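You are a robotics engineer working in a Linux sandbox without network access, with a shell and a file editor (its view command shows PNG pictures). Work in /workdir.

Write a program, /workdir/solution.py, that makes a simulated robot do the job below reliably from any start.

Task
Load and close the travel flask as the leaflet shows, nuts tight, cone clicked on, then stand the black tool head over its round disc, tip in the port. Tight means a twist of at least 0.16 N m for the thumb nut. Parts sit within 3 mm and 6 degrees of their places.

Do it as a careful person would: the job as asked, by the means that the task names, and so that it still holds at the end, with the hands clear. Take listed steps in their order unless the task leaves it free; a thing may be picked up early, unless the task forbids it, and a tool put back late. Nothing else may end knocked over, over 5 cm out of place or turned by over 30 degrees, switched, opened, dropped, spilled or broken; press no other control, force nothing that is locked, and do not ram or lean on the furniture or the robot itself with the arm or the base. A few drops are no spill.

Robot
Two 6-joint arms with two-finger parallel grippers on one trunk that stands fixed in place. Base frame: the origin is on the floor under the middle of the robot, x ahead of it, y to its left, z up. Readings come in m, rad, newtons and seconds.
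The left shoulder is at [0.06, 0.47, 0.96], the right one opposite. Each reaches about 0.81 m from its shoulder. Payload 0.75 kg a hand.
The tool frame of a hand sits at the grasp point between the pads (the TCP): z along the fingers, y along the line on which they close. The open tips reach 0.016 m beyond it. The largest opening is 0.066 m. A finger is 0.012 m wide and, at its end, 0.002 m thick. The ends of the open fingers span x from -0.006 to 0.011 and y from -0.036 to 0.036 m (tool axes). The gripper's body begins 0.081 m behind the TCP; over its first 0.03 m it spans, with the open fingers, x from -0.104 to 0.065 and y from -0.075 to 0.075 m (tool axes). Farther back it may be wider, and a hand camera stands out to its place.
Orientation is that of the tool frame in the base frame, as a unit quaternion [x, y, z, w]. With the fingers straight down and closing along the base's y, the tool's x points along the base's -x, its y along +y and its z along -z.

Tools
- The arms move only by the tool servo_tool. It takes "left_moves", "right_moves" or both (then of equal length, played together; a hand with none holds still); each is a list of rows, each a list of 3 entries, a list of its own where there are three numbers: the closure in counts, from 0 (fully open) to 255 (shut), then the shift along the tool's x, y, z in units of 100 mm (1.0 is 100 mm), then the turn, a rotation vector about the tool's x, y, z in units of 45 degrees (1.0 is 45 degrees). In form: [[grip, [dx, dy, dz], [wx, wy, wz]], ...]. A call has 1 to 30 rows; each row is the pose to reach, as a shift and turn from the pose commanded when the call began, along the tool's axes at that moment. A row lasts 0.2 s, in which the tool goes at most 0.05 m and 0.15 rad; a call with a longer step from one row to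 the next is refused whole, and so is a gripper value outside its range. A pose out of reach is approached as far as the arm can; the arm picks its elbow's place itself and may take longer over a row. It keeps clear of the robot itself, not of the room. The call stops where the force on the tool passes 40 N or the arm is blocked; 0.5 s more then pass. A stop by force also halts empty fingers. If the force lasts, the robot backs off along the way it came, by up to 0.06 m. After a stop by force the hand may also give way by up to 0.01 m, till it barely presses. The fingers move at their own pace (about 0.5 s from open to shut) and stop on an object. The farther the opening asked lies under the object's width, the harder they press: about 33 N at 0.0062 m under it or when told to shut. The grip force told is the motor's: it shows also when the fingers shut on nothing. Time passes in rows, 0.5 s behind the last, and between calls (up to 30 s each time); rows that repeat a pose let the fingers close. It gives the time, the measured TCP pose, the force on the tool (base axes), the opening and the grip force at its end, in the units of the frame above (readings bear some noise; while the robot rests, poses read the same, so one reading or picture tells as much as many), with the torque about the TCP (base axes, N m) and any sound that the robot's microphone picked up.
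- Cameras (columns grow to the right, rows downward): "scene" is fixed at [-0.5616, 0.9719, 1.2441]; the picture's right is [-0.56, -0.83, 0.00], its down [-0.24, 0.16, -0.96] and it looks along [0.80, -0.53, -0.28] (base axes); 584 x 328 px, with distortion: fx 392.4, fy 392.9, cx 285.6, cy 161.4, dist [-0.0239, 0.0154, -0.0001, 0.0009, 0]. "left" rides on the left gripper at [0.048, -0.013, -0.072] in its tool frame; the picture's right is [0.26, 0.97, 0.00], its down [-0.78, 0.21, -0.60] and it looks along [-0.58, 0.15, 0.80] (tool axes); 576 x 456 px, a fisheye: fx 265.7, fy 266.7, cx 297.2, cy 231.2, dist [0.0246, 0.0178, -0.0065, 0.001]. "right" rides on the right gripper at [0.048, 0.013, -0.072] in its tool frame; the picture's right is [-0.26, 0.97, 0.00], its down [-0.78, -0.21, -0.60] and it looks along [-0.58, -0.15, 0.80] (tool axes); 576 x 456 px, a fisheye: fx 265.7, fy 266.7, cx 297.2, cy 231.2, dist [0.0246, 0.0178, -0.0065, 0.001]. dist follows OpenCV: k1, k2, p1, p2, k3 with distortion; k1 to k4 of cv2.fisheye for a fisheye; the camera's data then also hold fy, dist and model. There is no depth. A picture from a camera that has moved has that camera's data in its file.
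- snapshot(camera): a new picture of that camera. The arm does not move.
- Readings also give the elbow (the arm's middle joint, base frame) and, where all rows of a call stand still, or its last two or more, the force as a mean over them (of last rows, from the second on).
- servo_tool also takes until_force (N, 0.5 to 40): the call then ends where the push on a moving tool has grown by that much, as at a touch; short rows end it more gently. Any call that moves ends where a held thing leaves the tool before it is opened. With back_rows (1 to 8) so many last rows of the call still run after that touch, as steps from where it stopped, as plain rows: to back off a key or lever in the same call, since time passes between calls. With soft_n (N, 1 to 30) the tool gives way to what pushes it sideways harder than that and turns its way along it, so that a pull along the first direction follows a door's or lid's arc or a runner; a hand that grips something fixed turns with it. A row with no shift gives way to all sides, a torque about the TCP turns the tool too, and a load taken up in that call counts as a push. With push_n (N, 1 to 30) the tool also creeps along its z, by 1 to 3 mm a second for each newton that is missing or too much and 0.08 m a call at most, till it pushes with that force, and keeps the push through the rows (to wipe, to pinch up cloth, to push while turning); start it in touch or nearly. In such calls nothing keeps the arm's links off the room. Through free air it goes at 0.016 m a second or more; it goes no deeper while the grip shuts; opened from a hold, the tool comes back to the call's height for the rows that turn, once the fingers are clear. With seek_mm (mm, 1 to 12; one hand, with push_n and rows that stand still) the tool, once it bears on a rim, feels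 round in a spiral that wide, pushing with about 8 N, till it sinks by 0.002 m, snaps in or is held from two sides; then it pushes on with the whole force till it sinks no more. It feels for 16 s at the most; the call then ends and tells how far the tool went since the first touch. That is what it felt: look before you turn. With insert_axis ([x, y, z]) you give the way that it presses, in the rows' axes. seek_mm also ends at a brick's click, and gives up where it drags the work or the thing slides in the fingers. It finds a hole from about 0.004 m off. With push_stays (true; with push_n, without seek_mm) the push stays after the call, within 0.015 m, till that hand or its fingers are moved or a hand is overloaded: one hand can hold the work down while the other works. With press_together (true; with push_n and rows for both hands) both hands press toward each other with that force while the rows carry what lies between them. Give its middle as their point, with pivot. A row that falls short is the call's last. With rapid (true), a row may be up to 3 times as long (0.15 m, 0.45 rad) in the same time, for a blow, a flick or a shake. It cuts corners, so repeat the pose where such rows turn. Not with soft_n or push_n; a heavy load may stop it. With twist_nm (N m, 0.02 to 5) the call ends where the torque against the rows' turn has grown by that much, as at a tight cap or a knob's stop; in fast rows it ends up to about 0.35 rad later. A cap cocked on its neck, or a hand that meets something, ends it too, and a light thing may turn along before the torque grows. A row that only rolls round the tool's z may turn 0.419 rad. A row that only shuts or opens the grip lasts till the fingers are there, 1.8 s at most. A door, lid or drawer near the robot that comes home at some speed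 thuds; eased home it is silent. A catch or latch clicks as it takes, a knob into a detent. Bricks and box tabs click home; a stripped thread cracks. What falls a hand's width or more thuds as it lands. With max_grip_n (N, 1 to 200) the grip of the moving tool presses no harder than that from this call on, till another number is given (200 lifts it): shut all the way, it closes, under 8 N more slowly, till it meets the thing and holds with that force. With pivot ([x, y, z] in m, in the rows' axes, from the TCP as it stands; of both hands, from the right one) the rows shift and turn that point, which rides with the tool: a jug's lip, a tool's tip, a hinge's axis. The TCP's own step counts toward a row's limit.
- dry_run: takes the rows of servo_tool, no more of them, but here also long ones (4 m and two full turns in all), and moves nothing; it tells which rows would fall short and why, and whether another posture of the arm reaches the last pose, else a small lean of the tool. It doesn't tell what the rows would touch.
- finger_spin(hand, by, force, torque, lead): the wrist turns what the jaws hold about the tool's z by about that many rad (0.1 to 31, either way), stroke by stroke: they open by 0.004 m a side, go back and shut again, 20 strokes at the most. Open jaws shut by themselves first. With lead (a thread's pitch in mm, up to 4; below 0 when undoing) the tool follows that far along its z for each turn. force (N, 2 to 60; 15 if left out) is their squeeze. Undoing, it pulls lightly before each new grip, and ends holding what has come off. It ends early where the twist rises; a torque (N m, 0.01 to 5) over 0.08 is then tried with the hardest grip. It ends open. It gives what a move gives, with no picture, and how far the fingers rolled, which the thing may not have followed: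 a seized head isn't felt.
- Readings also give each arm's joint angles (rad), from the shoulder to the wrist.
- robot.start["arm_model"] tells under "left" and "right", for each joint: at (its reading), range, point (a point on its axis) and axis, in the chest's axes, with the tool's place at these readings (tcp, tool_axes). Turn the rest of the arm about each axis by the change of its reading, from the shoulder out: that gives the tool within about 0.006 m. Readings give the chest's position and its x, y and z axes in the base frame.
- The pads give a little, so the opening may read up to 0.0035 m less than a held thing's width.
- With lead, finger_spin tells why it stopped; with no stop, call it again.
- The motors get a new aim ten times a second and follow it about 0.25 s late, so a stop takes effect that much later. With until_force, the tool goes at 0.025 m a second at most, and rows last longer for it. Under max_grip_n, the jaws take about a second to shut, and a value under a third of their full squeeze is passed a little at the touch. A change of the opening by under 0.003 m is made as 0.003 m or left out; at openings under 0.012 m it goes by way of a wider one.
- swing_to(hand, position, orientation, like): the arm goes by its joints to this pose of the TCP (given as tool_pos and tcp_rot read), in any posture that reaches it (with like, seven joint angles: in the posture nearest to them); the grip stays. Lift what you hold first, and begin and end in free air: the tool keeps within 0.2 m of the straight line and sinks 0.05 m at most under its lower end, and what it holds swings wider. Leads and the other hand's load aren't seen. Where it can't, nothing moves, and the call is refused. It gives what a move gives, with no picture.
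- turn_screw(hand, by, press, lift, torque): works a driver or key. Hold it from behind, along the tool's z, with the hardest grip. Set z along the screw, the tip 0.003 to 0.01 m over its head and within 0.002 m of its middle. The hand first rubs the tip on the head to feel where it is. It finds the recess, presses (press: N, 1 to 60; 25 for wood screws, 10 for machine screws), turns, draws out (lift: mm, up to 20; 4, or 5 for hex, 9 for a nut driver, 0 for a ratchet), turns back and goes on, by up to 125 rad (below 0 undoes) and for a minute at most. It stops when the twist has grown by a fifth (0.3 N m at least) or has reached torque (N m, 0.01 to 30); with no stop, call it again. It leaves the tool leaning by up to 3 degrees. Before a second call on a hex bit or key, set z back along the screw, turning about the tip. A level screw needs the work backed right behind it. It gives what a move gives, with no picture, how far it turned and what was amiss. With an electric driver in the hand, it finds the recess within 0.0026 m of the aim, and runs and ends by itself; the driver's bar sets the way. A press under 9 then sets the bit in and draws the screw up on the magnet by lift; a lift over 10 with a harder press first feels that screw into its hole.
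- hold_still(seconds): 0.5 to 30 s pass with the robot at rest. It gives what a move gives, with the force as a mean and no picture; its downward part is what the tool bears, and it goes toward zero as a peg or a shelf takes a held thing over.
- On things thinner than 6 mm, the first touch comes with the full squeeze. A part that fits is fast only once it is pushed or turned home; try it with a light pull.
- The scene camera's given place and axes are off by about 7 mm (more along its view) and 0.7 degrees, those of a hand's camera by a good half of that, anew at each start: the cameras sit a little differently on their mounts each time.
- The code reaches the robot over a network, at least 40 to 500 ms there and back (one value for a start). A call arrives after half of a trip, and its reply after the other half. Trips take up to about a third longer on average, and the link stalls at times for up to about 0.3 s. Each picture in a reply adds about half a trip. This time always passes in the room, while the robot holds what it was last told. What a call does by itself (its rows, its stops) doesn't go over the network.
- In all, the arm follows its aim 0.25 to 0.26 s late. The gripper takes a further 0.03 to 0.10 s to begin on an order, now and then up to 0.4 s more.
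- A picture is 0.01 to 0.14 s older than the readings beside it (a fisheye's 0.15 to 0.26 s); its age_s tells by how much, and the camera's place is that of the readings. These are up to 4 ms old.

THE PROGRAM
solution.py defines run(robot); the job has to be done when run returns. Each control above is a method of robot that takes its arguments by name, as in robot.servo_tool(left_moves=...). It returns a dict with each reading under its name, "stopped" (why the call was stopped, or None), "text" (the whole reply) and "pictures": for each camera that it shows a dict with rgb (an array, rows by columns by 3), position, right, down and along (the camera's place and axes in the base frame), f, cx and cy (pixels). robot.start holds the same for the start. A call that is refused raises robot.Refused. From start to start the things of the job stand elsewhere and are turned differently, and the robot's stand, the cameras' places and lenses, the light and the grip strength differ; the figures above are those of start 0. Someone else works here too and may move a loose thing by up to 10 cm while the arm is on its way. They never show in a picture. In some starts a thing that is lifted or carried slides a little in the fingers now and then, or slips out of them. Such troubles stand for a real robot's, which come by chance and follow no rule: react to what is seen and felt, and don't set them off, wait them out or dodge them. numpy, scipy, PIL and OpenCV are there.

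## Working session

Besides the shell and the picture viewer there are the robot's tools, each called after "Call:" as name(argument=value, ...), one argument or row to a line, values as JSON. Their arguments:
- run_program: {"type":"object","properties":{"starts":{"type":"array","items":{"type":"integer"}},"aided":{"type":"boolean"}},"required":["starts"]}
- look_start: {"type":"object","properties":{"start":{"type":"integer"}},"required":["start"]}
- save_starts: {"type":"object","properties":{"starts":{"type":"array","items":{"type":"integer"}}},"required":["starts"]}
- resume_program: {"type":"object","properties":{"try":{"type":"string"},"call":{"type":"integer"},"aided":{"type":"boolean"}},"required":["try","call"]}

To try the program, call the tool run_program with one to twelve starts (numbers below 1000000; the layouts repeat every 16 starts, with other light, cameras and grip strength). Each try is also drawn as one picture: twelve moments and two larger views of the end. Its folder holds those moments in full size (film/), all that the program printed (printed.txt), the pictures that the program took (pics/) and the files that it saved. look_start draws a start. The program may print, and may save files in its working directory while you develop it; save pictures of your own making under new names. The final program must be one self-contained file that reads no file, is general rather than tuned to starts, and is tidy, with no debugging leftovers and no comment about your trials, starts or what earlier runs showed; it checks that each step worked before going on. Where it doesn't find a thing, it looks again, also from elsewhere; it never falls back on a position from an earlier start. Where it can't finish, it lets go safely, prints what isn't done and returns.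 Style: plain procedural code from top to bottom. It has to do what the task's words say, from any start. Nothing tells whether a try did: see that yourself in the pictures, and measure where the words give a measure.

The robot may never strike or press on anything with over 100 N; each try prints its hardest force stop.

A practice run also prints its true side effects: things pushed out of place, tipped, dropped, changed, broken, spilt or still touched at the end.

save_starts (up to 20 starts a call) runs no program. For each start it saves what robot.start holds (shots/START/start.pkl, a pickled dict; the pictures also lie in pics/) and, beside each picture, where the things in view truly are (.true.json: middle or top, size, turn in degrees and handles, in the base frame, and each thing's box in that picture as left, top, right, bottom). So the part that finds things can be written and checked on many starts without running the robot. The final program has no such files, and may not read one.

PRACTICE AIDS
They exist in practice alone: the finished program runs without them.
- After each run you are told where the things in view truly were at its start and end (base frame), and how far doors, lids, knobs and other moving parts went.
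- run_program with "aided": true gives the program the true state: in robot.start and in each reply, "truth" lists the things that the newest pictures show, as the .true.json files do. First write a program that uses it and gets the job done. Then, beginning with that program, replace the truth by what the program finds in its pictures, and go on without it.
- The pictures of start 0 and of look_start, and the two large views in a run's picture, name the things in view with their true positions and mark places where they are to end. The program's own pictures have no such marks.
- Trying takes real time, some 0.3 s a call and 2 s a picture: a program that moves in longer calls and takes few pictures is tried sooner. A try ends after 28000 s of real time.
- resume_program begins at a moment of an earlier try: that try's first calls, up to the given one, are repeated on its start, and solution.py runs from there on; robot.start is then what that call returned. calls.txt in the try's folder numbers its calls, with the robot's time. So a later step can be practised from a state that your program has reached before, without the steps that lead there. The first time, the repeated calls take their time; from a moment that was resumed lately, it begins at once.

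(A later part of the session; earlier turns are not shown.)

```bash
cd /workdir && cat src/d_vision.py src/e_parts.py
```

```text
# ---------------------------------------------------------------- pictures

def new_view(arm, picture):
    rgb = np.asarray(picture["rgb"])
    return Record(arm=arm, q=arm.q, opening=arm.opening, rgb=rgb, camera=camera_pose(arm),
                  image=cv2.GaussianBlur(np.sqrt(rgb.astype(np.float32) / 255), (0, 0), 0.7),
                  focal=np.array([picture["f"], picture["fy"]]), centre=np.array([picture["cx"], picture["cy"]]),
                  lens=np.r_[picture["dist"][::-1], 1], free=np.ones(rgb.shape[:2], np.uint8))


def project(view, points):
    """The pixels at which points appear in a fisheye picture."""
    local = (points - view.camera[:3, 3]) @ view.camera[:3, :3]
    off = length(local[..., :2]) + 1e-12
    angle = np.minimum(np.arctan2(off, local[..., 2]), 1.6)
    return local[..., :2] * (angle * np.polyval(view.lens, angle ** 2) / off)[..., None] * view.focal + view.centre


def sample(image, pixels):
    """An image's values at a table of pixels; 0 outside it."""
    table = np.atleast_2d(pixels[..., 0]), np.atleast_2d(pixels[..., 1])
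    values = cv2.remap(image, *(t.astype(np.float32) for t in table), cv2.INTER_LINEAR)
    return values.reshape(pixels.shape[:-1] + image.shape[2:])


def mask_fingers(view):
    """Mark the pixels that show the room: within the lens' circle and not behind a finger."""
    free = np.zeros_like(view.free)
    cv2.circle(free, (round(view.centre[0]), round(view.centre[1])), round(1.12 * view.focal[0]), 1, -1)
    free[:3] = free[round(view.centre[1] + 0.55 * view.focal[1]):] = free[:, :3] = free[:, -3:] = 0
    tool = view.camera @ inverse(view.arm.mount @ nudge(view.arm.state[MOUNT]))
    for finger in project(view, apply(tool, finger_points(view.opening, FINGER_SEEN))):
        for a, b in zip(finger, finger[1:]):
            cv2.fillConvexPoly(free, cv2.convexHull(np.round(np.r_[a, b]).astype(np.int32)), 0)
    view.free = cv2.erode(free, np.ones((5, 5), np.uint8))


def bodies(without=()):
    """Shape and pose of the flask and of all parts whose places are known."""
    return [(shape, cell.flask @ T) for shape, T in FIXTURES] + [
        (part.shape, pose_of(part)) for part in cell.parts
        if part.pose is not None and not any(part is other for other in without)]


def pose_of(part):
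    return tool_pose(part.arm) @ part.in_hand if part.arm else part.pose


def visible(view, points, screens):
    seen = sample(view.free, project(view, points)) > 0
    for shape, T in screens:
        seen[seen] = ~screened(shape, T, view.camera[:3, 3], points[seen])
    return seen


def edge_strengths(view, curve, pivot, cover, dark_side):
    """Scan the picture across a curve.

    Returns the strength of the edges at half-pixel steps, and how far each point of the curve
    moves along its scan when the pivot is nudged.
    """
    points = curve[:, :3]
    pixels = project(view, points)
    along = unit(project(view, points + 1e-4 * curve[:, 3:]) - pixels)
    across = along[:, ::-1] * [1, -1]
    pull = np.stack([((project(view, points + 1e-4 * axis) - pixels) * across).sum(1) for axis in np.eye(3)], 1) / 1e-4
    slope = np.c_[pull @ pivot[:3, :3], np.cross(points - pivot[:3, 3], pull) @ pivot[:3, :3]]
    scan = pixels[:, None] + across[:, None] * (np.arange(-2 * cover, 2 * cover + 1) / 2)[:, None]
    shade = sum(sample(view.image, scan + k * along[:, None]) for k in (-1, 0, 1)) / 3
    change = np.gradient(shade, 0.5, axis=1)
    strength = np.maximum(change.sum(2), 0) / np.sqrt(3) if dark_side else length(change)
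    return strength * sample(view.free, scan), slope


def search_step(strength, slope, start, covariance, rng):
    """The nudge that lays the most points on edges, by ever narrower random sampling."""
    cover = strength.shape[1] // 2
    merit = (strength / (strength + 0.025)).astype(np.float32)
    rows, stiffness = np.arange(len(merit)), np.linalg.inv(covariance)
    mean, scatter = np.zeros(6), covariance
    for _ in range(7):
        blur = np.clip(0.45 * np.sqrt(((slope @ scatter) * slope).sum(1).mean()), 1.5, 9)
        steps = mean + rng.standard_normal((1000, 6)) @ np.linalg.cholesky(scatter).T
        columns = np.clip(steps @ (2 * slope.T) + cover + 0.5, 0, 2 * cover).astype(int)
        score = cv2.GaussianBlur(merit, (0, 1), blur)[rows, columns].mean(1)
        score -= 0.002 * (((start + steps) @ stiffness) * (start + steps)).sum(1)
        best = steps[np.argsort(-score)[:35]]
        mean, scatter = best.mean(0), 1.4 * np.cov(best.T) + 1e-6 * covariance
    return mean


def nearest_edges(strength, window):
    """For each scan the offset, in pixels, and the strength of the best edge near its middle."""
    offsets = (np.arange(strength.shape[1]) - strength.shape[1] // 2) / 2
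    before, middle, after = strength[:, :-2], strength[:, 1:-1], strength[:, 2:]
    peaks = middle * (middle >= before) * (middle > after)
    best = np.arange(len(peaks)), np.argmax(peaks * np.exp(-0.5 * (offsets[1:-1] / window) ** 2), 1)
    a, b, c = before[best], middle[best], after[best]
    return offsets[1:-1][best[1]] + 0.5 * np.clip(0.5 * (a - c) / (a - 2 * b + c - 1e-9), -1, 1), peaks[best]


def fit(edges, views, guess, covariance, dark_side=False, seed=0):
    """Move a body from a guessed pose till its edges lie on edges in the pictures.

    edges(T, view) gives the curve that the body shows at pose T. The result tells the pose, how
    firmly the pictures fix it, how many points were in view and what share of them found an edge.
    With a seed the search begins at a random pose round the guess.
    """
    rng, stiffness = np.random.default_rng(seed), np.linalg.inv(covariance)
    T = guess @ nudge(rng.multivariate_normal(np.zeros(6), covariance) * 0.8 * (seed > 0))
    result = Record(pose=guess, firmness=np.zeros((6, 6)), count=0, support=0.0)
    for search, window in ((1, 0), (0.12, 0), (0, 2), (0, 1.3), (0, 1), (0, 1)):
        curves = [(view, edges(T, view)) for view in views]
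        scans = [edge_strengths(view, curve, T, 50 if search else 4, dark_side) for view, curve in curves if len(curve)]
        if sum(len(slope) for _, slope in scans) < 12:
            return result
        strength, slope = (np.vstack(column) for column in zip(*scans))
        if search:
            few = slice(None, None, len(slope) // 260 + 1)
            T = T @ nudge(search_step(strength[few], slope[few], gap(guess, T) * search ** 0.5, covariance * search, rng))
            continue
        offset, peak = nearest_edges(strength, window)
        sharp, step = np.clip(peak / 0.008 - 0.7, 0, 1), np.zeros(6)
        for _ in range(4):
            trust = sharp / (1 + ((offset - slope @ step) / window) ** 2) ** 2
            firmness = slope.T @ (slope * trust[:, None])
            step = np.linalg.solve(firmness + stiffness, slope.T @ (trust * offset) - stiffness @ gap(guess, T))
        T = T @ nudge(step)
    return Record(pose=T, firmness=firmness, count=len(slope), support=trust.mean())


def learn(arm, predict, measured, firmness):
    """Kalman update of an arm's state from a fitted camera pose; predict maps states to that pose."""
    for _ in range(3):
        now = predict(arm.state)
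        slope = gap(now, predict(arm.state + 1e-5 * np.eye(30))).T / 1e-5
        covariance = slope @ arm.doubt @ slope.T
        gain = arm.doubt @ slope.T @ np.linalg.inv(covariance)
        arm.state = arm.state + gain @ gap(now, measured)
    left = np.linalg.inv(np.linalg.inv(covariance) + firmness)
    arm.doubt = arm.doubt - gain @ (covariance - left) @ gain.T


def calibrate_mount(arm, views):
    """Find how the camera sits on the hand from the outlines of the fingers."""
    for view in views:
        view.camera = arm.mount
    found = fit(lambda T, view: apply_to_curve(T @ inverse(arm.mount), finger_edges(view.opening)),
                views, arm.mount, np.diag(DOUBT[MOUNT] ** 2), dark_side=True)
    if found.support < 0.5:
        return False
    learn(arm, lambda state: arm.mount @ nudge(state[..., MOUNT]), arm.mount @ inverse(found.pose) @ arm.mount,
          found.firmness * 4)
    return True


(X0, Y0), (X1, Y1) = BOARD
BOARD_EDGES = np.vstack([line((X0, Y0, 0), (X0, Y1, 0), 110), line((X1, Y0, 0), (X1, Y1, 0), 110),
                         line((X0, Y0, 0), (X1, Y0, 0), 40), line((X0, Y1, 0), (X1, Y1, 0), 40)])
FLASK_RIMS = np.vstack([circle(96.8 * MM, 88.3 * MM, 130), circle(68.4 * MM, 88.9 * MM, 60)])


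def landmarks():
    """The edges by which the hands find their places; the flask's only while it is sure to stand still."""
    return np.vstack([BOARD_EDGES, apply_to_curve(cell.flask, FLASK_RIMS)]) if cell.flask_still else BOARD_EDGES


def localise(view):
    """Find the camera's pose from the edges of board and flask, and let the arm learn from it."""
    arm = view.arm
    if arm.looked_from is not None:
        kept = np.ones(30)
        kept[LOCAL] = np.exp(-length((view.q - arm.looked_from) * [4, 4, 4, 2, 2, 1]) - 0.05)
        arm.state = arm.state * kept
        arm.doubt = arm.doubt * np.outer(kept, kept) + np.diag((1 - kept ** 2) * DOUBT ** 2)
    arm.looked_from = view.q
    view.camera = guess = camera_pose(arm, view.q)
    mask_fingers(view)
    slope = gap(guess, camera_pose(arm, view.q, arm.state + 1e-5 * np.eye(30))).T / 1e-5
    screens, marks = bodies(), landmarks()

    def edges(T, view):
        moved = apply_to_curve(T @ inverse(guess), marks)
        seen = Record(**{**vars(view), "camera": guess @ inverse(T) @ guess})
        return moved[visible(seen, marks[:, :3], screens)]

    covariance = slope @ arm.doubt @ slope.T
    found = fit(edges, [view], guess, covariance)
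    unsure = covariance[:3, :3].trace() > (5 * MM) ** 2
    for seed in range(1, 16 if unsure else 5 if found.support < 0.55 else 1):
        found = max(found, fit(edges, [view], guess, covariance, seed=seed), key=lambda each: each.support)
    view.support = found.support
    view.localised = found.support > 0.4 and found.count > 30
    if view.localised:
        learn(arm, lambda state: camera_pose(arm, view.q, state), guess @ inverse(found.pose) @ guess, found.firmness)
        view.camera = camera_pose(arm, view.q)
    return view.localised


def level_grid(low, high, z, step):
    x, y = np.meshgrid(np.arange(low[0], high[0], step), np.arange(low[1], high[1], step), indexing="ij")
    return np.stack([x, y, np.full_like(x, z)], -1)


def ring_response(image, radii, step):
    """For each cell of a top view, how much of circles with these radii round it runs along edges."""
    dx, dy = (cv2.Sobel(image, cv2.CV_32F, *order) / 8 for order in ((0, 1), (1, 0)))
    power = (dx ** 2 + dy ** 2).sum(2)
    scale = np.sqrt(power) / (np.sqrt(power) + 0.03) / (power + 1e-9)
    half = int(max(radii) / step) + 4
    x, y = np.mgrid[-half:half + 1, -half:half + 1] * step
    band = sum(np.exp(-0.5 * ((np.hypot(x, y) - r) / (0.6 * step + 0.015 * r)) ** 2) for r in radii)
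    band, angle = band / band.sum(), 2 * np.arctan2(y, x)
    return (cv2.filter2D((dx ** 2 - dy ** 2).sum(2) * scale, -1, band * np.cos(angle))
            + cv2.filter2D(2 * (dx * dy).sum(2) * scale, -1, band * np.sin(angle)))


def spot_flask(view):
    """Where a picture shows the flask's two rims, as a point in the frame of the view's camera pose."""
    step = 2 * MM
    grid = level_grid((0.15, -0.4), (0.8, 0.6), BOARD_HEIGHT + FLANGE, step)
    response = ring_response(sample(view.image, project(view, grid)), (68 * MM, 97 * MM), step)
    return grid[np.unravel_index(response.argmax(), response.shape)] - FLANGE * UP, response.max()


BOARD_HEIGHT = 0.808
# ---------------------------------------------------------------- finding the parts

HUES = {"teal": (186, 22, 0.3), "purple": (266, 22, 0.25), "orange": (23, 16, 0.4), "brass": (42, 14, 0.25)}


def ramp(value, low, high):
    return np.clip((value - low) / (high - low), 0, 1)


def balance_colours(view):
    """Keep hue, saturation and brightness of a picture, judged against the grey-blue of the board."""
    points = level_grid(BOARD[0] + 8 * MM, BOARD[1] - 8 * MM, 0, 15 * MM).reshape(-1, 3)
    points = points[visible(view, points, bodies())]
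    if len(points) > 25:
        view.arm.board_colour = np.median(sample(view.rgb, project(view, points)), 0)
    balanced = cv2.GaussianBlur(view.rgb, (3, 3), 0) * [0.84, 0.91, 1.0] / view.arm.board_colour
    view.hsv = cv2.cvtColor(balanced.astype(np.float32), cv2.COLOR_RGB2HSV)
    view.glare = view.rgb.min(2) > 245


def likeness(view, colour):
    """How much each pixel looks like a part's colour."""
    hue, saturation, value = cv2.split(view.hsv)
    white = np.maximum(ramp(value, 1.03, 1.2), view.glare) * ramp(saturation, 0.32, 0.22)
    if colour == "white":
        return white
    if colour == "black":
        return ramp(value, 0.72, 0.58) * ramp(saturation, 0.33, 0.22)
    middle, width, least = HUES[colour]
    tinted = ramp(abs(hue - middle), 1.3 * width, 0.7 * width) * ramp(saturation, 0.6 * least, least)
    return np.maximum(tinted, 0.7 * white) if colour == "brass" else tinted


def silhouette(view, shape, T):
    mask = np.zeros_like(view.free)
    rims = [project(view, apply(T, circle(r, z, 32)[:, :3])) for r, z in shape.profile]
    for a, b, (_, rise) in zip(rims, rims[1:], np.diff(shape.profile, axis=0)):
        if rise > 0:
            cv2.fillConvexPoly(mask, cv2.convexHull(np.round(np.r_[a, b] * 16).astype(np.int32)), 1, shift=4)
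    return mask


def prospect(view, part):
    """A view readied for one part: where its colour shows, and which pixels other things take up."""
    others = bodies([part])
    free = view.free.copy()
    for shape, T in others[len(FIXTURES):] + others[:1]:
        if part.pose is None or not screened(shape, T, pose_of(part)[:3, 3] * 2 - view.camera[:3, 3],
                                             view.camera[None, :3, 3]).any():
            free &= 1 - silhouette(view, shape, T)
    return Record(**vars(view), like=likeness(view, part.colour), open=free, others=others)


def colour_match(view, shape, T):
    """The share of the part's colour within its silhouette, less that just outside, and the pixels seen."""
    inside = silhouette(view, shape, T)
    reach = 2 * int(4 * MM * view.focal[0] / length((T @ shape.middle)[:3, 3] - view.camera[:3, 3])) + 3
    around = (cv2.dilate(inside, np.ones((reach, reach), np.uint8)) - inside) & view.open
    if shape.bare:
        bare = np.zeros_like(inside)
        cv2.fillPoly(bare, [np.round(project(view, apply(T, circle(*shape.bare, 24)[:, :3]))).astype(np.int32)], 1)
        inside, around = inside & (1 - bare), around | bare & view.open
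    inside &= view.free
    return cv2.mean(view.like, inside)[0] - cv2.mean(view.like, around)[0], inside.sum()


def fit_part(part, views, guess, shifts, turns, seed=0):
    """Fit a part to pictures from a guess that is good to so many mm and degrees, and rate the fit."""
    shape, back = part.shape, inverse(part.shape.middle)

    def edges(T, view):
        curve = outline(shape, T @ back, view.camera[:3, 3])
        return curve[visible(view, curve[:, :3], view.others)]

    found = fit(edges, views, guess @ shape.middle, spread(shifts, turns), seed=seed)
    found.pose = found.pose @ back
    matches, areas = np.array([colour_match(view, shape, found.pose) for view in views]).T
    found.colour = matches @ areas / (areas.sum() + 1)
    found.score = found.support + found.colour
    return found


def hover_gap(part, T):
    """How far a part at pose T floats over whatever is under it."""
    skin = apply(T, part.shape.skin)
    return min([(skin[:, 2] - ground(skin)).min()] + [distance(*body, skin).min() for body in bodies([part])])


def postures(part):
    """The ways in which a part may lie, each a turn of its upright pose, with their odds."""
    for tilt, headings, odds in part.shape.postures:
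        for heading in np.arange(headings) * 2 * np.pi / headings:
            yield turn(Z, heading) @ turn(Y, tilt * DEG) @ turn(Z, -heading), odds


def resting(shape, posture, point):
    """The pose of a body that rests in a posture with its middle over a point."""
    T = shift(point[0], point[1]) @ posture @ inverse(shape.middle)
    skin = apply(T, shape.skin)
    return shift(z=(ground(skin) - skin[:, 2]).max()) @ T


def guesses(part, views, low, high):
    """Poses, best first, at which a part's footprint covers a patch of its colour."""
    step, shape = 2 * MM, part.shape
    grid = level_grid(low, high, min(0.7 * shape.height, 16 * MM), step)
    pixels = [project(view, grid) for view in views]
    weights = [sample(view.open, at) / length(grid - view.camera[:3, 3]) ** 4 for view, at in zip(views, pixels)]
    colour = sum(sample(view.like, at) * w for view, at, w in zip(views, pixels, weights)) / (sum(weights) + 1)
    half = int(1.5 * shape.size / step) + 2
    column = level_grid([-half * step] * 2, [(half + 0.5) * step] * 2, 0, step)
    found = []
    for posture, odds in postures(part):
        T = posture @ inverse(shape.middle)
        inside = np.any([distance(shape, T, column + z * UP) <= 0 for z in (-12 * MM, -4 * MM, 0, 4 * MM)], 0)
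        around = cv2.dilate(inside.astype(np.uint8), np.ones((11, 11), np.uint8)) > cv2.dilate(
            inside.astype(np.uint8), np.ones((3, 3), np.uint8))
        response = cv2.filter2D(colour, -1, inside / inside.sum() - 0.8 * around / around.sum(),
                                borderType=cv2.BORDER_CONSTANT)
        for _ in range(3):
            at = np.unravel_index(response.argmax(), response.shape)
            if response[at] > 0.12:
                found.append((response[at] * odds, resting(shape, posture, grid[at]), odds))
            response[length(grid - grid[at]) < 1.3 * shape.radius] = 0
    return [guess[1:] for guess in sorted(found, key=lambda guess: -guess[0])]


def best_views(views, shape, T, count):
    """The views that show most of a body, and nearest."""
    skin = apply(T, shape.skin[::3])
    worth = np.array([visible(view, skin, view.others).mean() ** 2 / length(skin.mean(0) - view.camera[:3, 3])
                      for view in views])
    return [views[i] for i in np.argsort(-worth)[:count] if worth[i] >= 0.4 * worth.max()]


def detect(part, views, low=BENCH_TOP[0], high=BENCH_TOP[1]):
    """Search pictures for a loose part within a rectangle; the best fit, or None."""
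    views, best = [prospect(view, part) for view in views], None
    for guess, odds in guesses(part, views, low, high)[:part.shape.tries]:
        found = fit_part(part, best_views(views, part.shape, guess, 3), guess, 5, (part.shape.wobble,) * 2 + (0.1,))
        found.score -= 0.1 * ramp(abs(hover_gap(part, found.pose)), 2 * MM, 12 * MM) * 3 + 0.15 * (1 - odds)
        if best is None or found.score > best.score:
            best = found
    if best and part.shape is LID:
        best.pose = turn_lid(views, best.pose)
    return best
```

```bash
cd /workdir && cat dev.py exp.py ed.py build.py S R N L mv.py show.py t7.py t14.py; ls runs
```

```text
"""dev wrapper: logging, overlays, checkpoints"""
import sys,os,pickle,time,importlib,traceback,copy
sys.path.insert(0,'/workdir')
os.environ['OMP_NUM_THREADS']=os.environ['OPENBLAS_NUM_THREADS']='1'
import numpy as np, cv2
cv2.setNumThreads(1)
import sol
from sol import *
np.set_printoptions(precision=1,suppress=True,linewidth=200)
NAMES={'teal mini puck':'teal puck','purple mini puck':'purple puck','orange mini puck':'orange puck','small ring lid':'lid','small round disc':'disc','port cone':'cone','thumb nut':'nut','tool head':'tool head'}
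D=Record(n=0,truth={},views=[],t0=time.time(),F=None,clock=0,last=None)
def log(*a):
    with open('log.txt','a') as f: print(f'[{D.n} {D.clock:.0f}s]',*a,file=f)
class Wrap:
    def __init__(s,r): s.r=r; s.start=r.start; s.Refused=r.Refused; s.note(r.start)
    def note(s,r):
        if r.get('truth'):
            for k in {t['name'] for t in r['truth']}: D.truth[k]=[t for t in r['truth'] if t['name']==k]
            if 'travel flask' in D.truth and D.F is None: D.F=np.r_[D.truth['travel flask'][0]['centre'][:2],.808]
        D.clock=r.get('clock',D.clock)
    def __getattr__(s,k):
        f=getattr(s.r,k)
        def g(**a):
            D.n+=1; r=f(**a); s.note(r); D.last=r if k!='snapshot' else D.last
            extra=[l for l in r['text'].split('\n') if not l.startswith(('clock','left_','right_','chest','head pan','stops so far','left joints allow','right joints allow'))]
            if k!='snapshot' and (r['stopped'] or extra): log('  !',k,r['stopped'],'|',' '.join(extra)[:400])
            return r
        return g
def truth_of(part,T=None):
    c=((pose_of(part) if T is None else T)@part.shape.middle)[:3,3]; o=[t for k,ts in D.truth.items() if k in NAMES and part.name.endswith(NAMES[k]) for t in ts]
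    if not o or D.F is None: return ''
    t=min(o,key=lambda t:length(t['centre']-D.F-c)); return f"true-est {(t['centre']-D.F-c)*1e3} tilt {t['tilt']}"
def describe(T): return f'{T[:3,3]*1e3} lean {lean(T)/DEG:.1f} az {np.arctan2(T[1,2],T[0,2])/DEG:.0f}'
def draw(view,curves,s=1.0,cols=((0,255,0),(0,0,255),(255,0,255),(0,255,255))):
    im=cv2.resize(np.ascontiguousarray(view.rgb[...,::-1]),None,fx=s,fy=s,interpolation=cv2.INTER_CUBIC)
    cs,_=cv2.findContours(view.free,cv2.RETR_LIST,cv2.CHAIN_APPROX_NONE); cv2.drawContours(im,[(c*s).astype(int) for c in cs],-1,(255,0,0),1)
    for k,c in enumerate(curves):
        for u in project(view,c[:,:3]):
            if abs(u).max()<2000: cv2.circle(im,(int(((u[0]+.5)*s-.5)*16),int(((u[1]+.5)*s-.5)*16)),11,cols[min(k,len(cols)-1)],-1,cv2.LINE_AA,4)
    return im
def overlay(view,s=1.0):
    B=bodies(); LM=landmarks(); cs=[LM[visible(view,LM[:,:3],B)]]; c=[np.zeros((0,6))]
    for sh,T in B[3:]:
        o=outline(sh,T,view.camera[:3,3]); c.append(o[visible(view,o[:,:3],[b for b in B if b[1] is not T])])
    return draw(view,cs+[np.vstack(c)],s)
def slim(v): return Record(**{k:x for k,x in vars(v).items() if k not in('image','hsv','glare','like','open','others','free','arm')},hand=v.arm.name)
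def state():
    return copy.deepcopy({k:v for k,v in vars(cell).items() if k!='robot'} ,{id(s):s for s in SHAPES.values()})
SHAPES=dict(PUCK=PUCK,NUT=NUT,CONE=CONE,DISC=DISC,LID=LID,TOOL=TOOL)
class P(pickle.Pickler):
    def persistent_id(s,o):
        for k,x in SHAPES.items():
            if o is x: return k
class U(pickle.Unpickler):
    def persistent_load(s,k): return SHAPES[k]
def dump(o,f): P(open(f,'wb')).dump(o)
def load(f): return U(open(f,'rb')).load()
def checkpoint(tag=''):
    os.makedirs('ck',exist_ok=True); dump(dict(cell=state(),n=D.n,F=D.F),f'ck/{D.n}.pkl'); log('== checkpoint',D.n,tag)
def upgrade():
    for k,x in dict(flask=np.eye(4),flask_still=True,sounds=[]).items(): vars(cell).setdefault(k,x)
    for p in cell.parts:
        for k,x in dict(seated=False,failed_grips=[]).items(): vars(p).setdefault(k,x)
def restore(f):
    d=load(f); vars(cell).update(d['cell']); upgrade(); D.n=d.get('n') or int(f[-8:-4]); D.F=d['F']
def revive(f):
    """load a saved look: restores the cell as it was and gives the view"""
    d=load(f); vars(cell).update(d['cell']); upgrade(); v=d['view']; v.arm=[a for a in cell.arms if a.name==v.hand][0]; v.truth=d['truth']; v.F=d['F']
    v.image=cv2.GaussianBlur(np.sqrt(v.rgb.astype(np.float32)/255),(0,0),0.7); v.free=np.ones(v.rgb.shape[:2],np.uint8); mask_fingers(v); balance_colours(v); return v
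def hook():
    if hasattr(sol,'_hooked'): return
    sol._hooked=True; bc=sol.balance_colours
    def balance(view):
        bc(view); view.n=D.n
        if cell.__dict__.get('robot') is not None:
            os.makedirs('lk',exist_ok=True); dump(dict(cell=state(),view=slim(view),truth=D.truth,F=D.F),f'lk/{D.n:04d}.pkl')
            if view.localised and view.support<.55: log('  look: weak localisation',round(view.support,2))
    sol.balance_colours=balance
    mv=sol.move
    def move(arm,vias,*a,**k):
        q0=arm.q.copy(); known=arm.aim_known; r=mv(arm,vias,*a,**k)
        with open('moves.pkl','ab') as f: pickle.dump(dict(n=D.n,arm=arm.name,path=np.vstack([q0,vias]),q=arm.q,aim=arm.aim,known=known and arm.aim_known,part=arm.part and arm.part.name,pace=(a+(k.get('pace'),))[0],force=arm.force),f)
        return r
    sol.move=move
def run(robot):
    import exp; importlib.reload(exp); hook(); D.n=0; D.truth={}; D.F=None; w=Wrap(robot); cell.robot=w; t=time.process_time()
    try: exp.run(w)
    except Exception: log(traceback.format_exc()); print(traceback.format_exc()[-200:])
    import resource; log('END calls',D.n,'clock',D.clock,'cpu',round(time.process_time()-t),'real',round(time.time()-D.t0),'MB',resource.getrusage(0).ru_maxrss//1000)
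def _note(what,part=None,x=None):
    t=''
    if isinstance(x,Record): t=f'{describe(x.pose)} sup {x.support:.2f} col {x.colour:.2f} n {x.count}'+(f' chg {gap(pose_of(part),x.pose)*[1e3,1e3,1e3,57,57,57]}' if part.pose is not None else '')
    elif isinstance(x,np.ndarray): t=str(x*[1e3,1e3,1e3,57,57,57][:len(x)])
    elif x is not None: t=str(x)
    if what in('refit','in hand'): t+=' | '+truth_of(part,x.pose)
    if what=='twisted':
        a=[a for a in cell.arms if not a.parked][0]; t=t[:18]+f' tz {D.last.get(a.name+"_ft_torque")} F {a.force} w {a.opening} at {tool_pose(a)[:3,3]*1e3}'
        if D.truth.get('thumb nut'):
            n=min(D.truth['thumb nut'],key=lambda t:length(t['centre']-D.F-part.pose[:3,3])); f=D.truth['travel flask'][0]; t+=f" nut {(n['centre']-D.F)*1e3} {n['yaw']} flask {(f['centre']-D.F)[:2]*1e3} {f['yaw']}"
    log(what,part.name if part else '',t)
sol.note=_note
from dev import *
def run(robot):
    import json
    k=0
    if robot.start['clock']>1:
        f=open('/workdir/RESUME').read().split(); restore(f'/workdir/runs/{f[0]}/ck/{f[1]}.pkl'); cell.robot=robot; k=cell.done
    else: set_up(robot)
    for i,(name,step,*a) in list(enumerate(steps()))[k:]:
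        step(*a); cell.done=i+1; checkpoint(name)
        if i==1:
            for p in cell.parts: log('  ',p.name,describe(p.pose),truth_of(p))
    for a in cell.arms: park(a)
    log('ALL DONE'); print('ALL DONE')
def sub(f,a,b,n=1):
    f=f if '.' in f else [g for g in __import__('glob').glob('/workdir/src/*.py') if g.split('/')[-1].startswith(f)][0]
    s=open(f).read(); assert a in s,(f,a); open(f,'w').write(s.replace(a,b,n))
def cut(f,a,b,new):
    """replace from marker a up to (not including) marker b (None = end)"""
    f=f if '.' in f else [g for g in __import__('glob').glob('/workdir/src/*.py') if g.split('/')[-1].startswith(f)][0]
    s=open(f).read(); i=s.index(a); j=s.index(b,i+1) if b else len(s); open(f,'w').write(s[:i]+new+s[j:])
import glob
open('/workdir/sol.py','w').write('\n\n'.join(open(f).read().rstrip('\n')+'\n' for f in sorted(glob.glob('/workdir/src/*.py'))))
#!/bin/bash
# summary of runs: S run-prefix...
for r in "$@"; do for d in runs/$r*; do echo "## $d"; grep -E 'checkpoint|plan|search|SLID|sought|!|Error|Trouble|weak|DONE|stroke|LOST' $d/log.txt | grep -v -e 'torque grew' -e 'None | stops so' | sed -e 's/  */ /g' -e 's/\[ /[/g' -e 's/^\[\([0-9]*\) [0-9]*s\]/\1/' -e 's/== checkpoint [0-9]*/==/' -e 's/ last / /' | cut -c1-${W:-130}; done; done
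#!/bin/bash
# R run from to [width]: log lines between two call numbers
awk -v a=$2 -v b=$3 '{n=substr($1,2)+0} /^\[/ && n>=a && n<=b' runs/$1/log.txt | grep -v "None | stops so far" | sed -e 's/  */ /g' -e 's/\[ /[/g' -e 's/ \]/]/g' -e 's/^\[\([0-9]*\) [0-9]*s\]/\1/' -e 's/true-est/t-e/' | cut -c1-${4:-190}
#!/usr/bin/env python3
import sys,re,glob
for d in sorted(sum([glob.glob(f'runs/{a}*') for a in sys.argv[1:]],[])):
    rows=[]
    def out():
        if not rows: return
        h=rows[0]; r=rows[1:]; o=[]; py=None
        for x in r:
            m=re.search(r'nut (True|False) tz \[(.*?)\] F \[(.*?)\] w (\S+) .* nut \[(.*?)\] (\S+) flask \[(.*?)\] (\S+)',x)
            if not m: continue
            y=float(m[6])-float(m[8]); dy='' if py is None else f'{(py-y+20)%360-20:.0f}'; py=y
            o.append(f"{m[1][0]}{dy}/{m[2].split()[-1]}/{','.join(k.rstrip('.') for k in m[7].split())},{float(m[8])+90:.0f}")
        print(d[-7:],' '.join(h.split()[-4:]),'n',len(o),'|',o[0].split('/')[-1],'..',' '.join(o[-6:]))
    for l in open(d+'/log.txt'):
        if ' stroke ' in l[:30]: out(); rows=[l]
        elif 'twisted' in l[:30]: rows.append(l)
    out()
#!/bin/bash
# tail of the newest run's log
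d=$(ls -d runs/*${2}* | tail -1); grep -v '^    ' $d/log.txt | tail -${1:-30} | sed -e 's/  */ /g' -e 's/\[ /[/g' -e 's/^\[\([0-9]*\) [0-9]*s\]/\1/' | cut -c1-${3:-200}
from dev import *
import glob
def moves(d):
    f=open(f'runs/{d}/moves.pkl','rb'); M=[]
    try:
        while 1: M.append(pickle.load(f))
    except EOFError: return M
if __name__=='__main__':
    d,a,b=sys.argv[1],int(sys.argv[2]),int(sys.argv[3]); fs=sorted(glob.glob(f'runs/{d}/lk/*.pkl'))
    for m in moves(d):
        if a<=m['n']<=b:
            revive([f for f in fs if int(f[-8:-4])<=m['n']][-1]); arm=[x for x in cell.arms if x.name==m['arm']][0]
            P=m['path']; P=P if len(P)<5 else P[[0,len(P)//2,-1]]
            print(m['n'],m['arm'],m['known'],'F',m['force'])
            for q in list(P)+[m['q']]: print('    ',np.round(q,2).tolist(),tool_pose(arm,q)[:3,3]*1e3)
"""python3 show.py run_dir [numbers..] : overlay montage of saved looks"""
from dev import *
import glob
from mont import mont
d=sys.argv[1]; fs=sorted(glob.glob(f'runs/{d}/lk/*.pkl')); a=[x for x in sys.argv[2:] if x.isdigit()]; o=dict(x.split('=') for x in sys.argv[2:] if '=' in x)
if a: fs=[f for f in fs if int(f[-8:-4]) in map(int,a)]
s=float(o.get('s',.75)); ims=[]
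for f in fs:
    v=revive(f); im=overlay(v,s) if o.get('raw','0')=='0' else cv2.resize(np.ascontiguousarray(v.rgb[...,::-1]),None,fx=s,fy=s,interpolation=cv2.INTER_CUBIC)
    if 'c' in o: x0,y0,x1,y1=[int(float(k)*s) for k in o['c'].split(',')]; im=im[y0:y1,x0:x1].copy()
    cv2.putText(im,f[-8:-4],(4,16),0,.5,(0,255,255),1); ims.append(im)
n=int(o.get('n',4)); ims+=[ims[0]*0]*(-len(ims)%n)
cv2.imwrite('v/a.jpg',np.vstack([np.hstack(ims[k:k+n]) for k in range(0,len(ims),n)]),[1,90])
from t6 import *
import sys
def setup(s):
    tr=json.load(open(f'shots/{s}/pics/000_left.true.json'))['things']; F=np.r_[[t for t in tr if t['name']=='travel flask'][0]['centre'][:2],.808]
    cell.flask=np.eye(4); cell.arms=[new_arm('left',1),new_arm('right',-1)]; mkparts()
    for a in cell.arms: a.base=frame(position=a.shoulder-F)
    P=truthposes(tr,F)
    for p in cell.parts:
        k=[i for i,x in enumerate(P) if x[0]==p.name]
        if not k: print('missing',p.name); continue
        n,T,tl=P.pop(k[0]); p.rise=.03
        if tl>5 and n!='tool head':
            c=(T@p.shape.middle)[:3,3]; e=np.array([c[0]-.11,-.11-c[0],-.38-c[1]]); az=[0,np.pi,-np.pi/2][e.argmax()]
            T=shift(*c)@turn(Z,az)@turn(Y,tl*DEG)@inverse(p.shape.middle)
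        p.pose=T
    return F
def goals():
    ring=lambda a:Record(pose=shift(RING_OFFSET*np.cos(a*DEG),RING_OFFSET*np.sin(a*DEG),FLOOR),rise=.06,weight=2,grip_costs=0)
    g=lambda *p,**k:Record(pose=shift(*p),**{**dict(rise=.03,weight=2,grip_costs=0),**k})
    P={p.name:p for p in cell.parts}; nuts=cell.parts[-2:]
    return [(P['teal puck'],ring(240)),(P['purple puck'],ring(120)),(P['orange puck'],ring(0)),(P['lid'],g(0,0,FLANGE)),(nuts[0],g(0,-STUD_OFFSET,.102,weight=4)),(nuts[1],g(0,STUD_OFFSET,.102,weight=4)),(P['disc'],g(0,0,.0955)),(P['cone'],g(0,0,.1045)),(P['tool head'],g(0,0,.0865,rise=.055,weight=.5))]
if __name__=='__main__':
  for s in (0,1,2,4,5,7,8,10,14):
    F=setup(s); print('layout',s,F[:2]); t=time.time()
    for p,g in goals():
        if p.pose is None: continue
        o=p.name[:4]
        for k in range(4):
            h=plan(p,g)
            if h is None: o+=' NOPLAN'; break
            T=p.pose@h.grip; pitch=np.arctan2(h.grip[2,0],-h.grip[2,2])/DEG
            o+=f' {h.arm.name[0]}{pitch:.0f}({h.cost:.1f})'+('' if h.last else '>%.0f,%.0f'%tuple((h.place@p.shape.middle)[:2,3]*1e3)); p.pose=h.place
            if h.last: break
        p.pose=g.pose; print(o,end=' |')
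    print(round(time.time()-t))
from t7 import *
import sol
sol.LOWEST[2]=.45; sol.HIGHEST[1]=1.19; sol.LOWEST[4]=.25
cell.flask_still=True
for s in (8,2):
    F=setup(s); tool=cell.parts[5]; tool.pose=shift(.188,-.276,.002)@turn(Z,89*DEG)@turn(Y,83*DEG)
    for p in cell.parts:
        if p is not tool: p.pose=None
    spins=turn(Z,np.arange(72)*5*DEG)
    for arm in cell.arms:
      for zs in ((20,30),(58,70,84),(100,108),(116,124)):
        R=[]
        for z in zs:
          for pitch in range(45,140,8):
            for side in (-1,1):
              for skew in (-24,-12,0,12,24):
                r=4.8 if z<45 else 15; w=2*r/np.cos(skew*DEG)+(11 if z>45 else 9)+14*abs(np.tan(skew*DEG))
                g=pinch(z*MM,(5.5 if z>45 else 3)*MM,side*pitch*DEG,skew*DEG)
                if distance(TOOL,np.eye(4),apply(g,np.vstack([finger_points(min(w,2*r+11)*MM).reshape(-1,3),PALM]))).min()<(-.5 if skew else .5)*MM and distance(TOOL,np.eye(4),apply(g,np.vstack([finger_points(w*MM).reshape(-1,3),PALM]))).min()<1*MM: continue
                T=tool.pose@spins@g; q=joints_for(arm,T); k=in_reach(q)
                if not k.any(): continue
                c=clearance(arm,q[k],w*MM,[tool]); out=unit((T[k,:3,3]-arm.base[:3,3])*[1,1,0])
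                m=sum(in_reach(joints_for(arm,frame(position=out*d*MM)@T[k]))*2 for d in range(2,22,2))
                i=np.argmax(np.minimum(c*1e3*2+4,m)); R.append((min(c[i]*2e3+4,m[i]),z,side*pitch,skew,round(c[i]*1e3,1),m[i],round(180-lean(T[k][i])/DEG)))
        R.sort(reverse=True); print(s,arm.name,[tuple(float(x) for x in r[1:]) for r in R[:2]],[tuple(float(x) for x in r[1:]) for r in R if r[3]==0][:1])
002_start2
004_start3
005_start12
005_start9
006_start3
007_start0
007_start1
008_start0
008_start1
008_start2
008_start3
009_start0
010_start0
011_start0
012_start2
013_start0
014_start0
015_start0
016_start0
017_start0
018_start0
019_start0
020_start2
021_start2
022_start2
023_start2
024_start0
024_start3
025_start0
026_start32
026_start33
026_start34
026_start35
026_start36
026_start39
026_start40
026_start42
026_start44
026_start45
026_start46
026_start47
```

```bash
cd /workdir && for s in 34 44 46 47; do W=120 ./S 026_start$s | tail -22; done
```

```text
## runs/026_start34
0 == find the flask
37 == find the parts
37 plan teal puck 1 False cost 3.39 to [-79.6 -95.1 0. ] 0 lean 8
56 plan teal puck 0 True cost 0.94 to [-18.3 -31.4 36. ] 0 lean 24
70 plan teal puck 0 True cost 2.08 to [-18.3 -31.4 36. ] 0 lean 24
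94 == load the teal puck
94 plan purple puck 1 False cost 3.98 to [-79.6 -95.1 0. ] 0 lean 8
116 plan purple puck 0 True cost 1.51 to [-19. 29.4 36. ] 0 lean 24
122 search purple puck [-79.1 -93.9 24.9] lean 89.6 az 45 sup 0.66 col 0.65 n 72
 step(*a); cell.done=i+1; checkpoint(name)
 raise Trouble(f"no hand can bring the {part.name} to its place")
sol.Trouble: no hand can bring the purple puck to its place
## runs/026_start44
0 == find the flask
36 == find the parts
36 plan teal puck 1 True cost 1.34 to [-18.1 -31.1 36. ] 0 lean 15
56 plan teal puck 1 True cost 1.47 to [-18.1 -31.1 36. ] 0 lean 16
74 plan teal puck 1 True cost 1.48 to [-18.1 -31.1 36. ] 0 lean 16
92 plan teal puck 1 True cost 1.47 to [-18.1 -31.1 36. ] 0 lean 16
111 plan teal puck 1 True cost 1.47 to [-18.1 -31.1 36. ] 0 lean 16
129 plan teal puck 1 True cost 1.46 to [-18.1 -31.1 36. ] 0 lean 16
149 plan teal puck 1 True cost 1.47 to [-18.1 -31.1 36. ] 0 lean 16
168 plan teal puck 1 True cost 1.47 to [-18.1 -31.1 36. ] 0 lean 16
186 plan teal puck 1 True cost 1.47 to [-18.1 -31.1 36. ] 0 lean 16
204 plan teal puck 1 True cost 1.46 to [-18.1 -31.1 36. ] 0 lean 16
222 plan teal puck 1 True cost 1.44 to [-18.1 -31.1 36. ] 0 lean 16
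233 SLID teal puck [-81.2 -336.4 15.2] lean 2.1 az -31 sup 0.60 col 0.78 n 101 chg [0.7 1.3 -14.5 1.8 -1.2 0. ]
241 plan teal puck 1 True cost 1.46 to [-18.1 -31.1 36. ] 0 lean 16
 step(*a); cell.done=i+1; checkpoint(name)
 raise Trouble(f"the {part.name} could not be gripped")
sol.Trouble: the teal puck could not be gripped
254 plan first nut 0 False cost 2.35 to [-94.6 -95.1 0. ] 0 lean 24
269 SLID first nut [-47.7 -247.8 32.8] lean 1.8 az 12 sup 0.80 col 0.91 n 40 chg [-0.3 0.2 1.8 1.2 -1.3 -0. ]
277 plan first nut 0 True cost 0.19 to [0. 83.1 106. ] 0 lean 0
301 stroke first nut left 325 lean 0
379 == tighten the first nut
379 plan second nut 0 True cost 1.21 to [0. -83.1 106. ] 0 lean 40
407 stroke second nut left 325 lean 0
495 == tighten the second nut
495 plan disc 0 True cost 0.98 to [-2.9 0.9 94. ] 0 lean 32
528 == lay the disc in
528 plan cone 0 True cost 0.66 to [-2.9 1. 103. ] 0 lean 1
558 ! servo_tool None | heard: snap
561 == click the cone on
561 plan tool head 1 False cost 15.50 to [-5. -336.7 9.1] 83 lean 57
567 search tool head [239.7 103.4 7.1] lean 85.2 az -99 sup 0.58 col 0.35 n 61
567 plan tool head 0 False cost 5.64 to [-5. -152.8 15.3] 85 lean 51
574 search tool head [307.9 -192.5 -1.5] lean 77.5 az 142 sup 0.26 col 0.52 n 74
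578 search tool head [185.9 -277.4 0.4] lean 83.1 az 88 sup 0.68 col 0.37 n 181
578 plan tool head 1 False cost 15.23 to [-5. -336.8 9.7] 83 lean 56
 step(*a); cell.done=i+1; checkpoint(name)
 raise Trouble(f"no hand can bring the {part.name} to its place")
sol.Trouble: no hand can bring the tool head to its place
782 ! servo_tool None | the left tool went since the first touch: [0.0, 0.0012, -0.0003] stops so far: 2, the hardest at
782 sought tool head [9.1 1.3 16. -0.9 0.8 -1.7]
785 SLID tool head [-5.2 5.8 115.2] lean 1.7 az -16 sup 0.60 col 0.55 n 110 chg [0.7 0. 0.6 -0.1 0.3 0. ]
794 ! servo_tool None | the left tool went since the first touch: [0.0019, 0.0007, -0.0001] stops so far: 2, the hardest
794 sought tool head [4.4 -2.2 16.1 -0.3 0.9 -2.5]
798 search tool head [233.6 364.9 -2.8] lean 79.6 az -131 sup 0.47 col 0.25 n 140
803 search tool head [274.8 242.6 1.6] lean 84.3 az -130 sup 0.39 col 0.22 n 300
806 search tool head [-121.9 86.8 12.2] lean 81.8 az -80 sup 0.29 col 0.46 n 139
810 search tool head [-127.9 79.3 9.2] lean 81.5 az -77 sup 0.31 col 0.55 n 173
813 search tool head [307.6 209.6 8. ] lean 86.8 az -146 sup 0.49 col 0.45 n 180
813 plan tool head 0 True cost 2.91 to [-7.9 1.3 84.8] 0 lean 34
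816 ! servo_tool None | heard: thud stops so far: 2, the hardest at 40 N
818 search tool head [294.5 315.5 0.8] lean 80.0 az -119 sup 0.36 col 0.32 n 109
822 search tool head [294.5 315.5 0.8] lean 80.0 az -119 sup 0.36 col 0.32 n 109
826 search tool head [249.4 345. 3.3] lean 77.9 az -97 sup 0.33 col 0.46 n 127
830 search tool head [294.5 315.5 0.8] lean 80.0 az -119 sup 0.36 col 0.32 n 109
837 search tool head [294.5 315.5 0.8] lean 80.0 az -119 sup 0.36 col 0.32 n 109
840 search tool head [239.5 -604.6 18.6] lean 88.3 az 95 sup 0.40 col 0.15 n 504
845 search tool head [276.1 343. 6. ] lean 84.1 az -108 sup 0.56 col 0.68 n 246
 step(*a); cell.done=i+1; checkpoint(name)
 raise Trouble(f"no hand can bring the {part.name} to its place")
sol.Trouble: no hand can bring the tool head to its place
```

```bash
cd /workdir && ./N 026 | cut -c1-260; cat t11.py | head -30
```

```text
start32 left 325 lean 0 n 8 | -1,1,1 .. F324/0.08/-1,1,1 F325/0.11/-2,2,2 F325/0.06/-2,2,2 F324/0.08/-2,2,2 T235/-0.23/-2,2,2 T1/-0.04/-2,2,2
start32 left 320 lean 0 n 9 | -2,2,2 .. F298/0.13/-4,2,1 F320/0.08/-4,2,1 F319/0.12/-4,2,1 F319/0.09/-4,2,1 T309/-0.21/-4,2,1 T0/-0.29/-4,2,1
start33 left 325 lean 0 n 8 | 0,0,0 .. F323/0.14/0,0,0 F324/0.11/0,0,0 F322/0.11/0,0,0 F324/0.12/0,0,0 T244/-0.2/0,0,0 T0/-0.21/0,0,0
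start33 left 125 lean 16 n 23 | 0,0,0 .. T44/-0.22/0,-1,0 F10/0.16/0,-1,0 T4/-0.2/0,-1,0 F2/0.23/0,-1,0 T0/-0.25/0,-1,0 T1/-0.04/-1,-1,0
start35 left 325 lean 0 n 8 | 1,0,0 .. F325/0.11/0,1,0 F324/0.11/0,1,0 F323/0.09/0,1,0 F325/0.17/0,1,1 T238/-0.22/0,1,0 T2/-0.14/0,1,0
start35 left 325 lean 0 n 8 | -2,1,-1 .. F324/0.09/-2,1,-1 F323/0.1/-2,1,-1 F324/0.08/-2,1,-1 F325/0.11/-2,2,-1 F260/-0.02/-9,1,-6 T0/-0.06/-10,1,-7
start39 left 320 lean 0 n 10 | 0,0,0 .. F321/0.11/0,0,0 F319/0.1/0,0,0 F318/0.1/0,0,0 F277/0.23/0,0,0 T0/-0.25/0,0,0 T0/-0.01/0,0,0
start39 right 100 lean 24 n 29 | 0,0,0 .. T1/-0.22/-2,-3,-3 F1/0.17/-2,-3,-3 T0/-0.2/-2,-3,-3 F3/0.17/-2,-3,-3 T0/-0.26/-2,-4,-3 T1/-0.08/-2,-4,-4
start40 left 320 lean 0 n 10 | 0,0,0 .. F319/0.08/0,0,0 F320/0.15/0,0,0 F320/0.14/0,0,0 F276/0.05/-1,2,1 T1/-0.3/-1,2,1 T0/-0.17/-1,2,1
start40 left 320 lean 0 n 9 | -1,2,1 .. F319/0.12/-8,-4,1 F319/0.13/-8,-4,1 F318/0.13/-8,-3,0 F311/0.24/-9,-3,0 T1/-0.22/-9,-3,0 T0/-0.07/-9,-3,0
start45 left 320 lean 0 n 8 | 0,0,0 .. F321/0.1/-1,1,1 F317/0.04/-1,1,1 F318/0.07/-1,1,1 F319/0.04/-1,1,1 T278/-0.17/-1,1,1 T0/-0.16/-1,1,1
start45 left 325 lean 0 n 9 | -1,1,1 .. F323/0.07/-1,1,1 F325/0.09/-1,1,1 F323/0.1/-1,1,1 F324/0.09/-1,1,1 T240/-0.1/-1,0,1 T1/-0.01/-1,0,1
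start46 left 325 lean 0 n 8 | 0,0,0 .. F325/0.09/0,0,0 F325/0.14/0,0,0 F324/0.14/0,0,0 F324/0.13/0,0,0 T244/-0.29/0,0,0 T0/0.03/0,0,0
start46 left 325 lean 0 n 9 | 0,0,0 .. F322/0.11/-2,0,-1 F325/0.14/-2,0,-1 F324/0.13/-2,0,-1 F275/0.17/-3,0,-2 T0/-0.33/-3,0,-2 T0/-0.14/-3,0,-2
start47 left 320 lean 0 n 8 | 2,-1,0 .. F320/0.08/2,-1,0 F321/0.13/1,0,1 F320/0.09/1,0,1 F319/0.08/1,0,1 T279/-0.18/0,1,2 T0/-0.2/0,1,2
start47 left 325 lean 0 n 10 | 0,1,1 .. F290/0.1/-5,1,-2 F324/0.09/-4,0,-2 T297/-0.37/-6,1,-3 F4/0.09/-6,1,-4 T0/-0.26/-6,1,-4 T0/-0.29/-6,1,-4
from dev import *
for f in ('runs/024_start0/ck/338.pkl','runs/024_start3/ck/336.pkl'):
    restore(f); nut=cell.parts[-1]; print(f,describe(nut.pose), cell.arms[0].base[:3,3])
    stud = cell.flask @ shift(0, -STUD_OFFSET, STUD_TOP - 6 * MM); g=new_goal(stud, 26 * MM, 6 * MM, 4, 3 * (lean(NUT.grips) < 179 * DEG))
    for least in (0,):
        t=grip_table(nut,nut.pose,LIFT,least); print(np.round(t.min(-1),1))
    t0=time.time(); hop=plan(nut,g); print(time.time()-t0, hop and (hop.side,hop.last,hop.cost,describe(hop.place),describe(nut.pose@hop.grip)))
```

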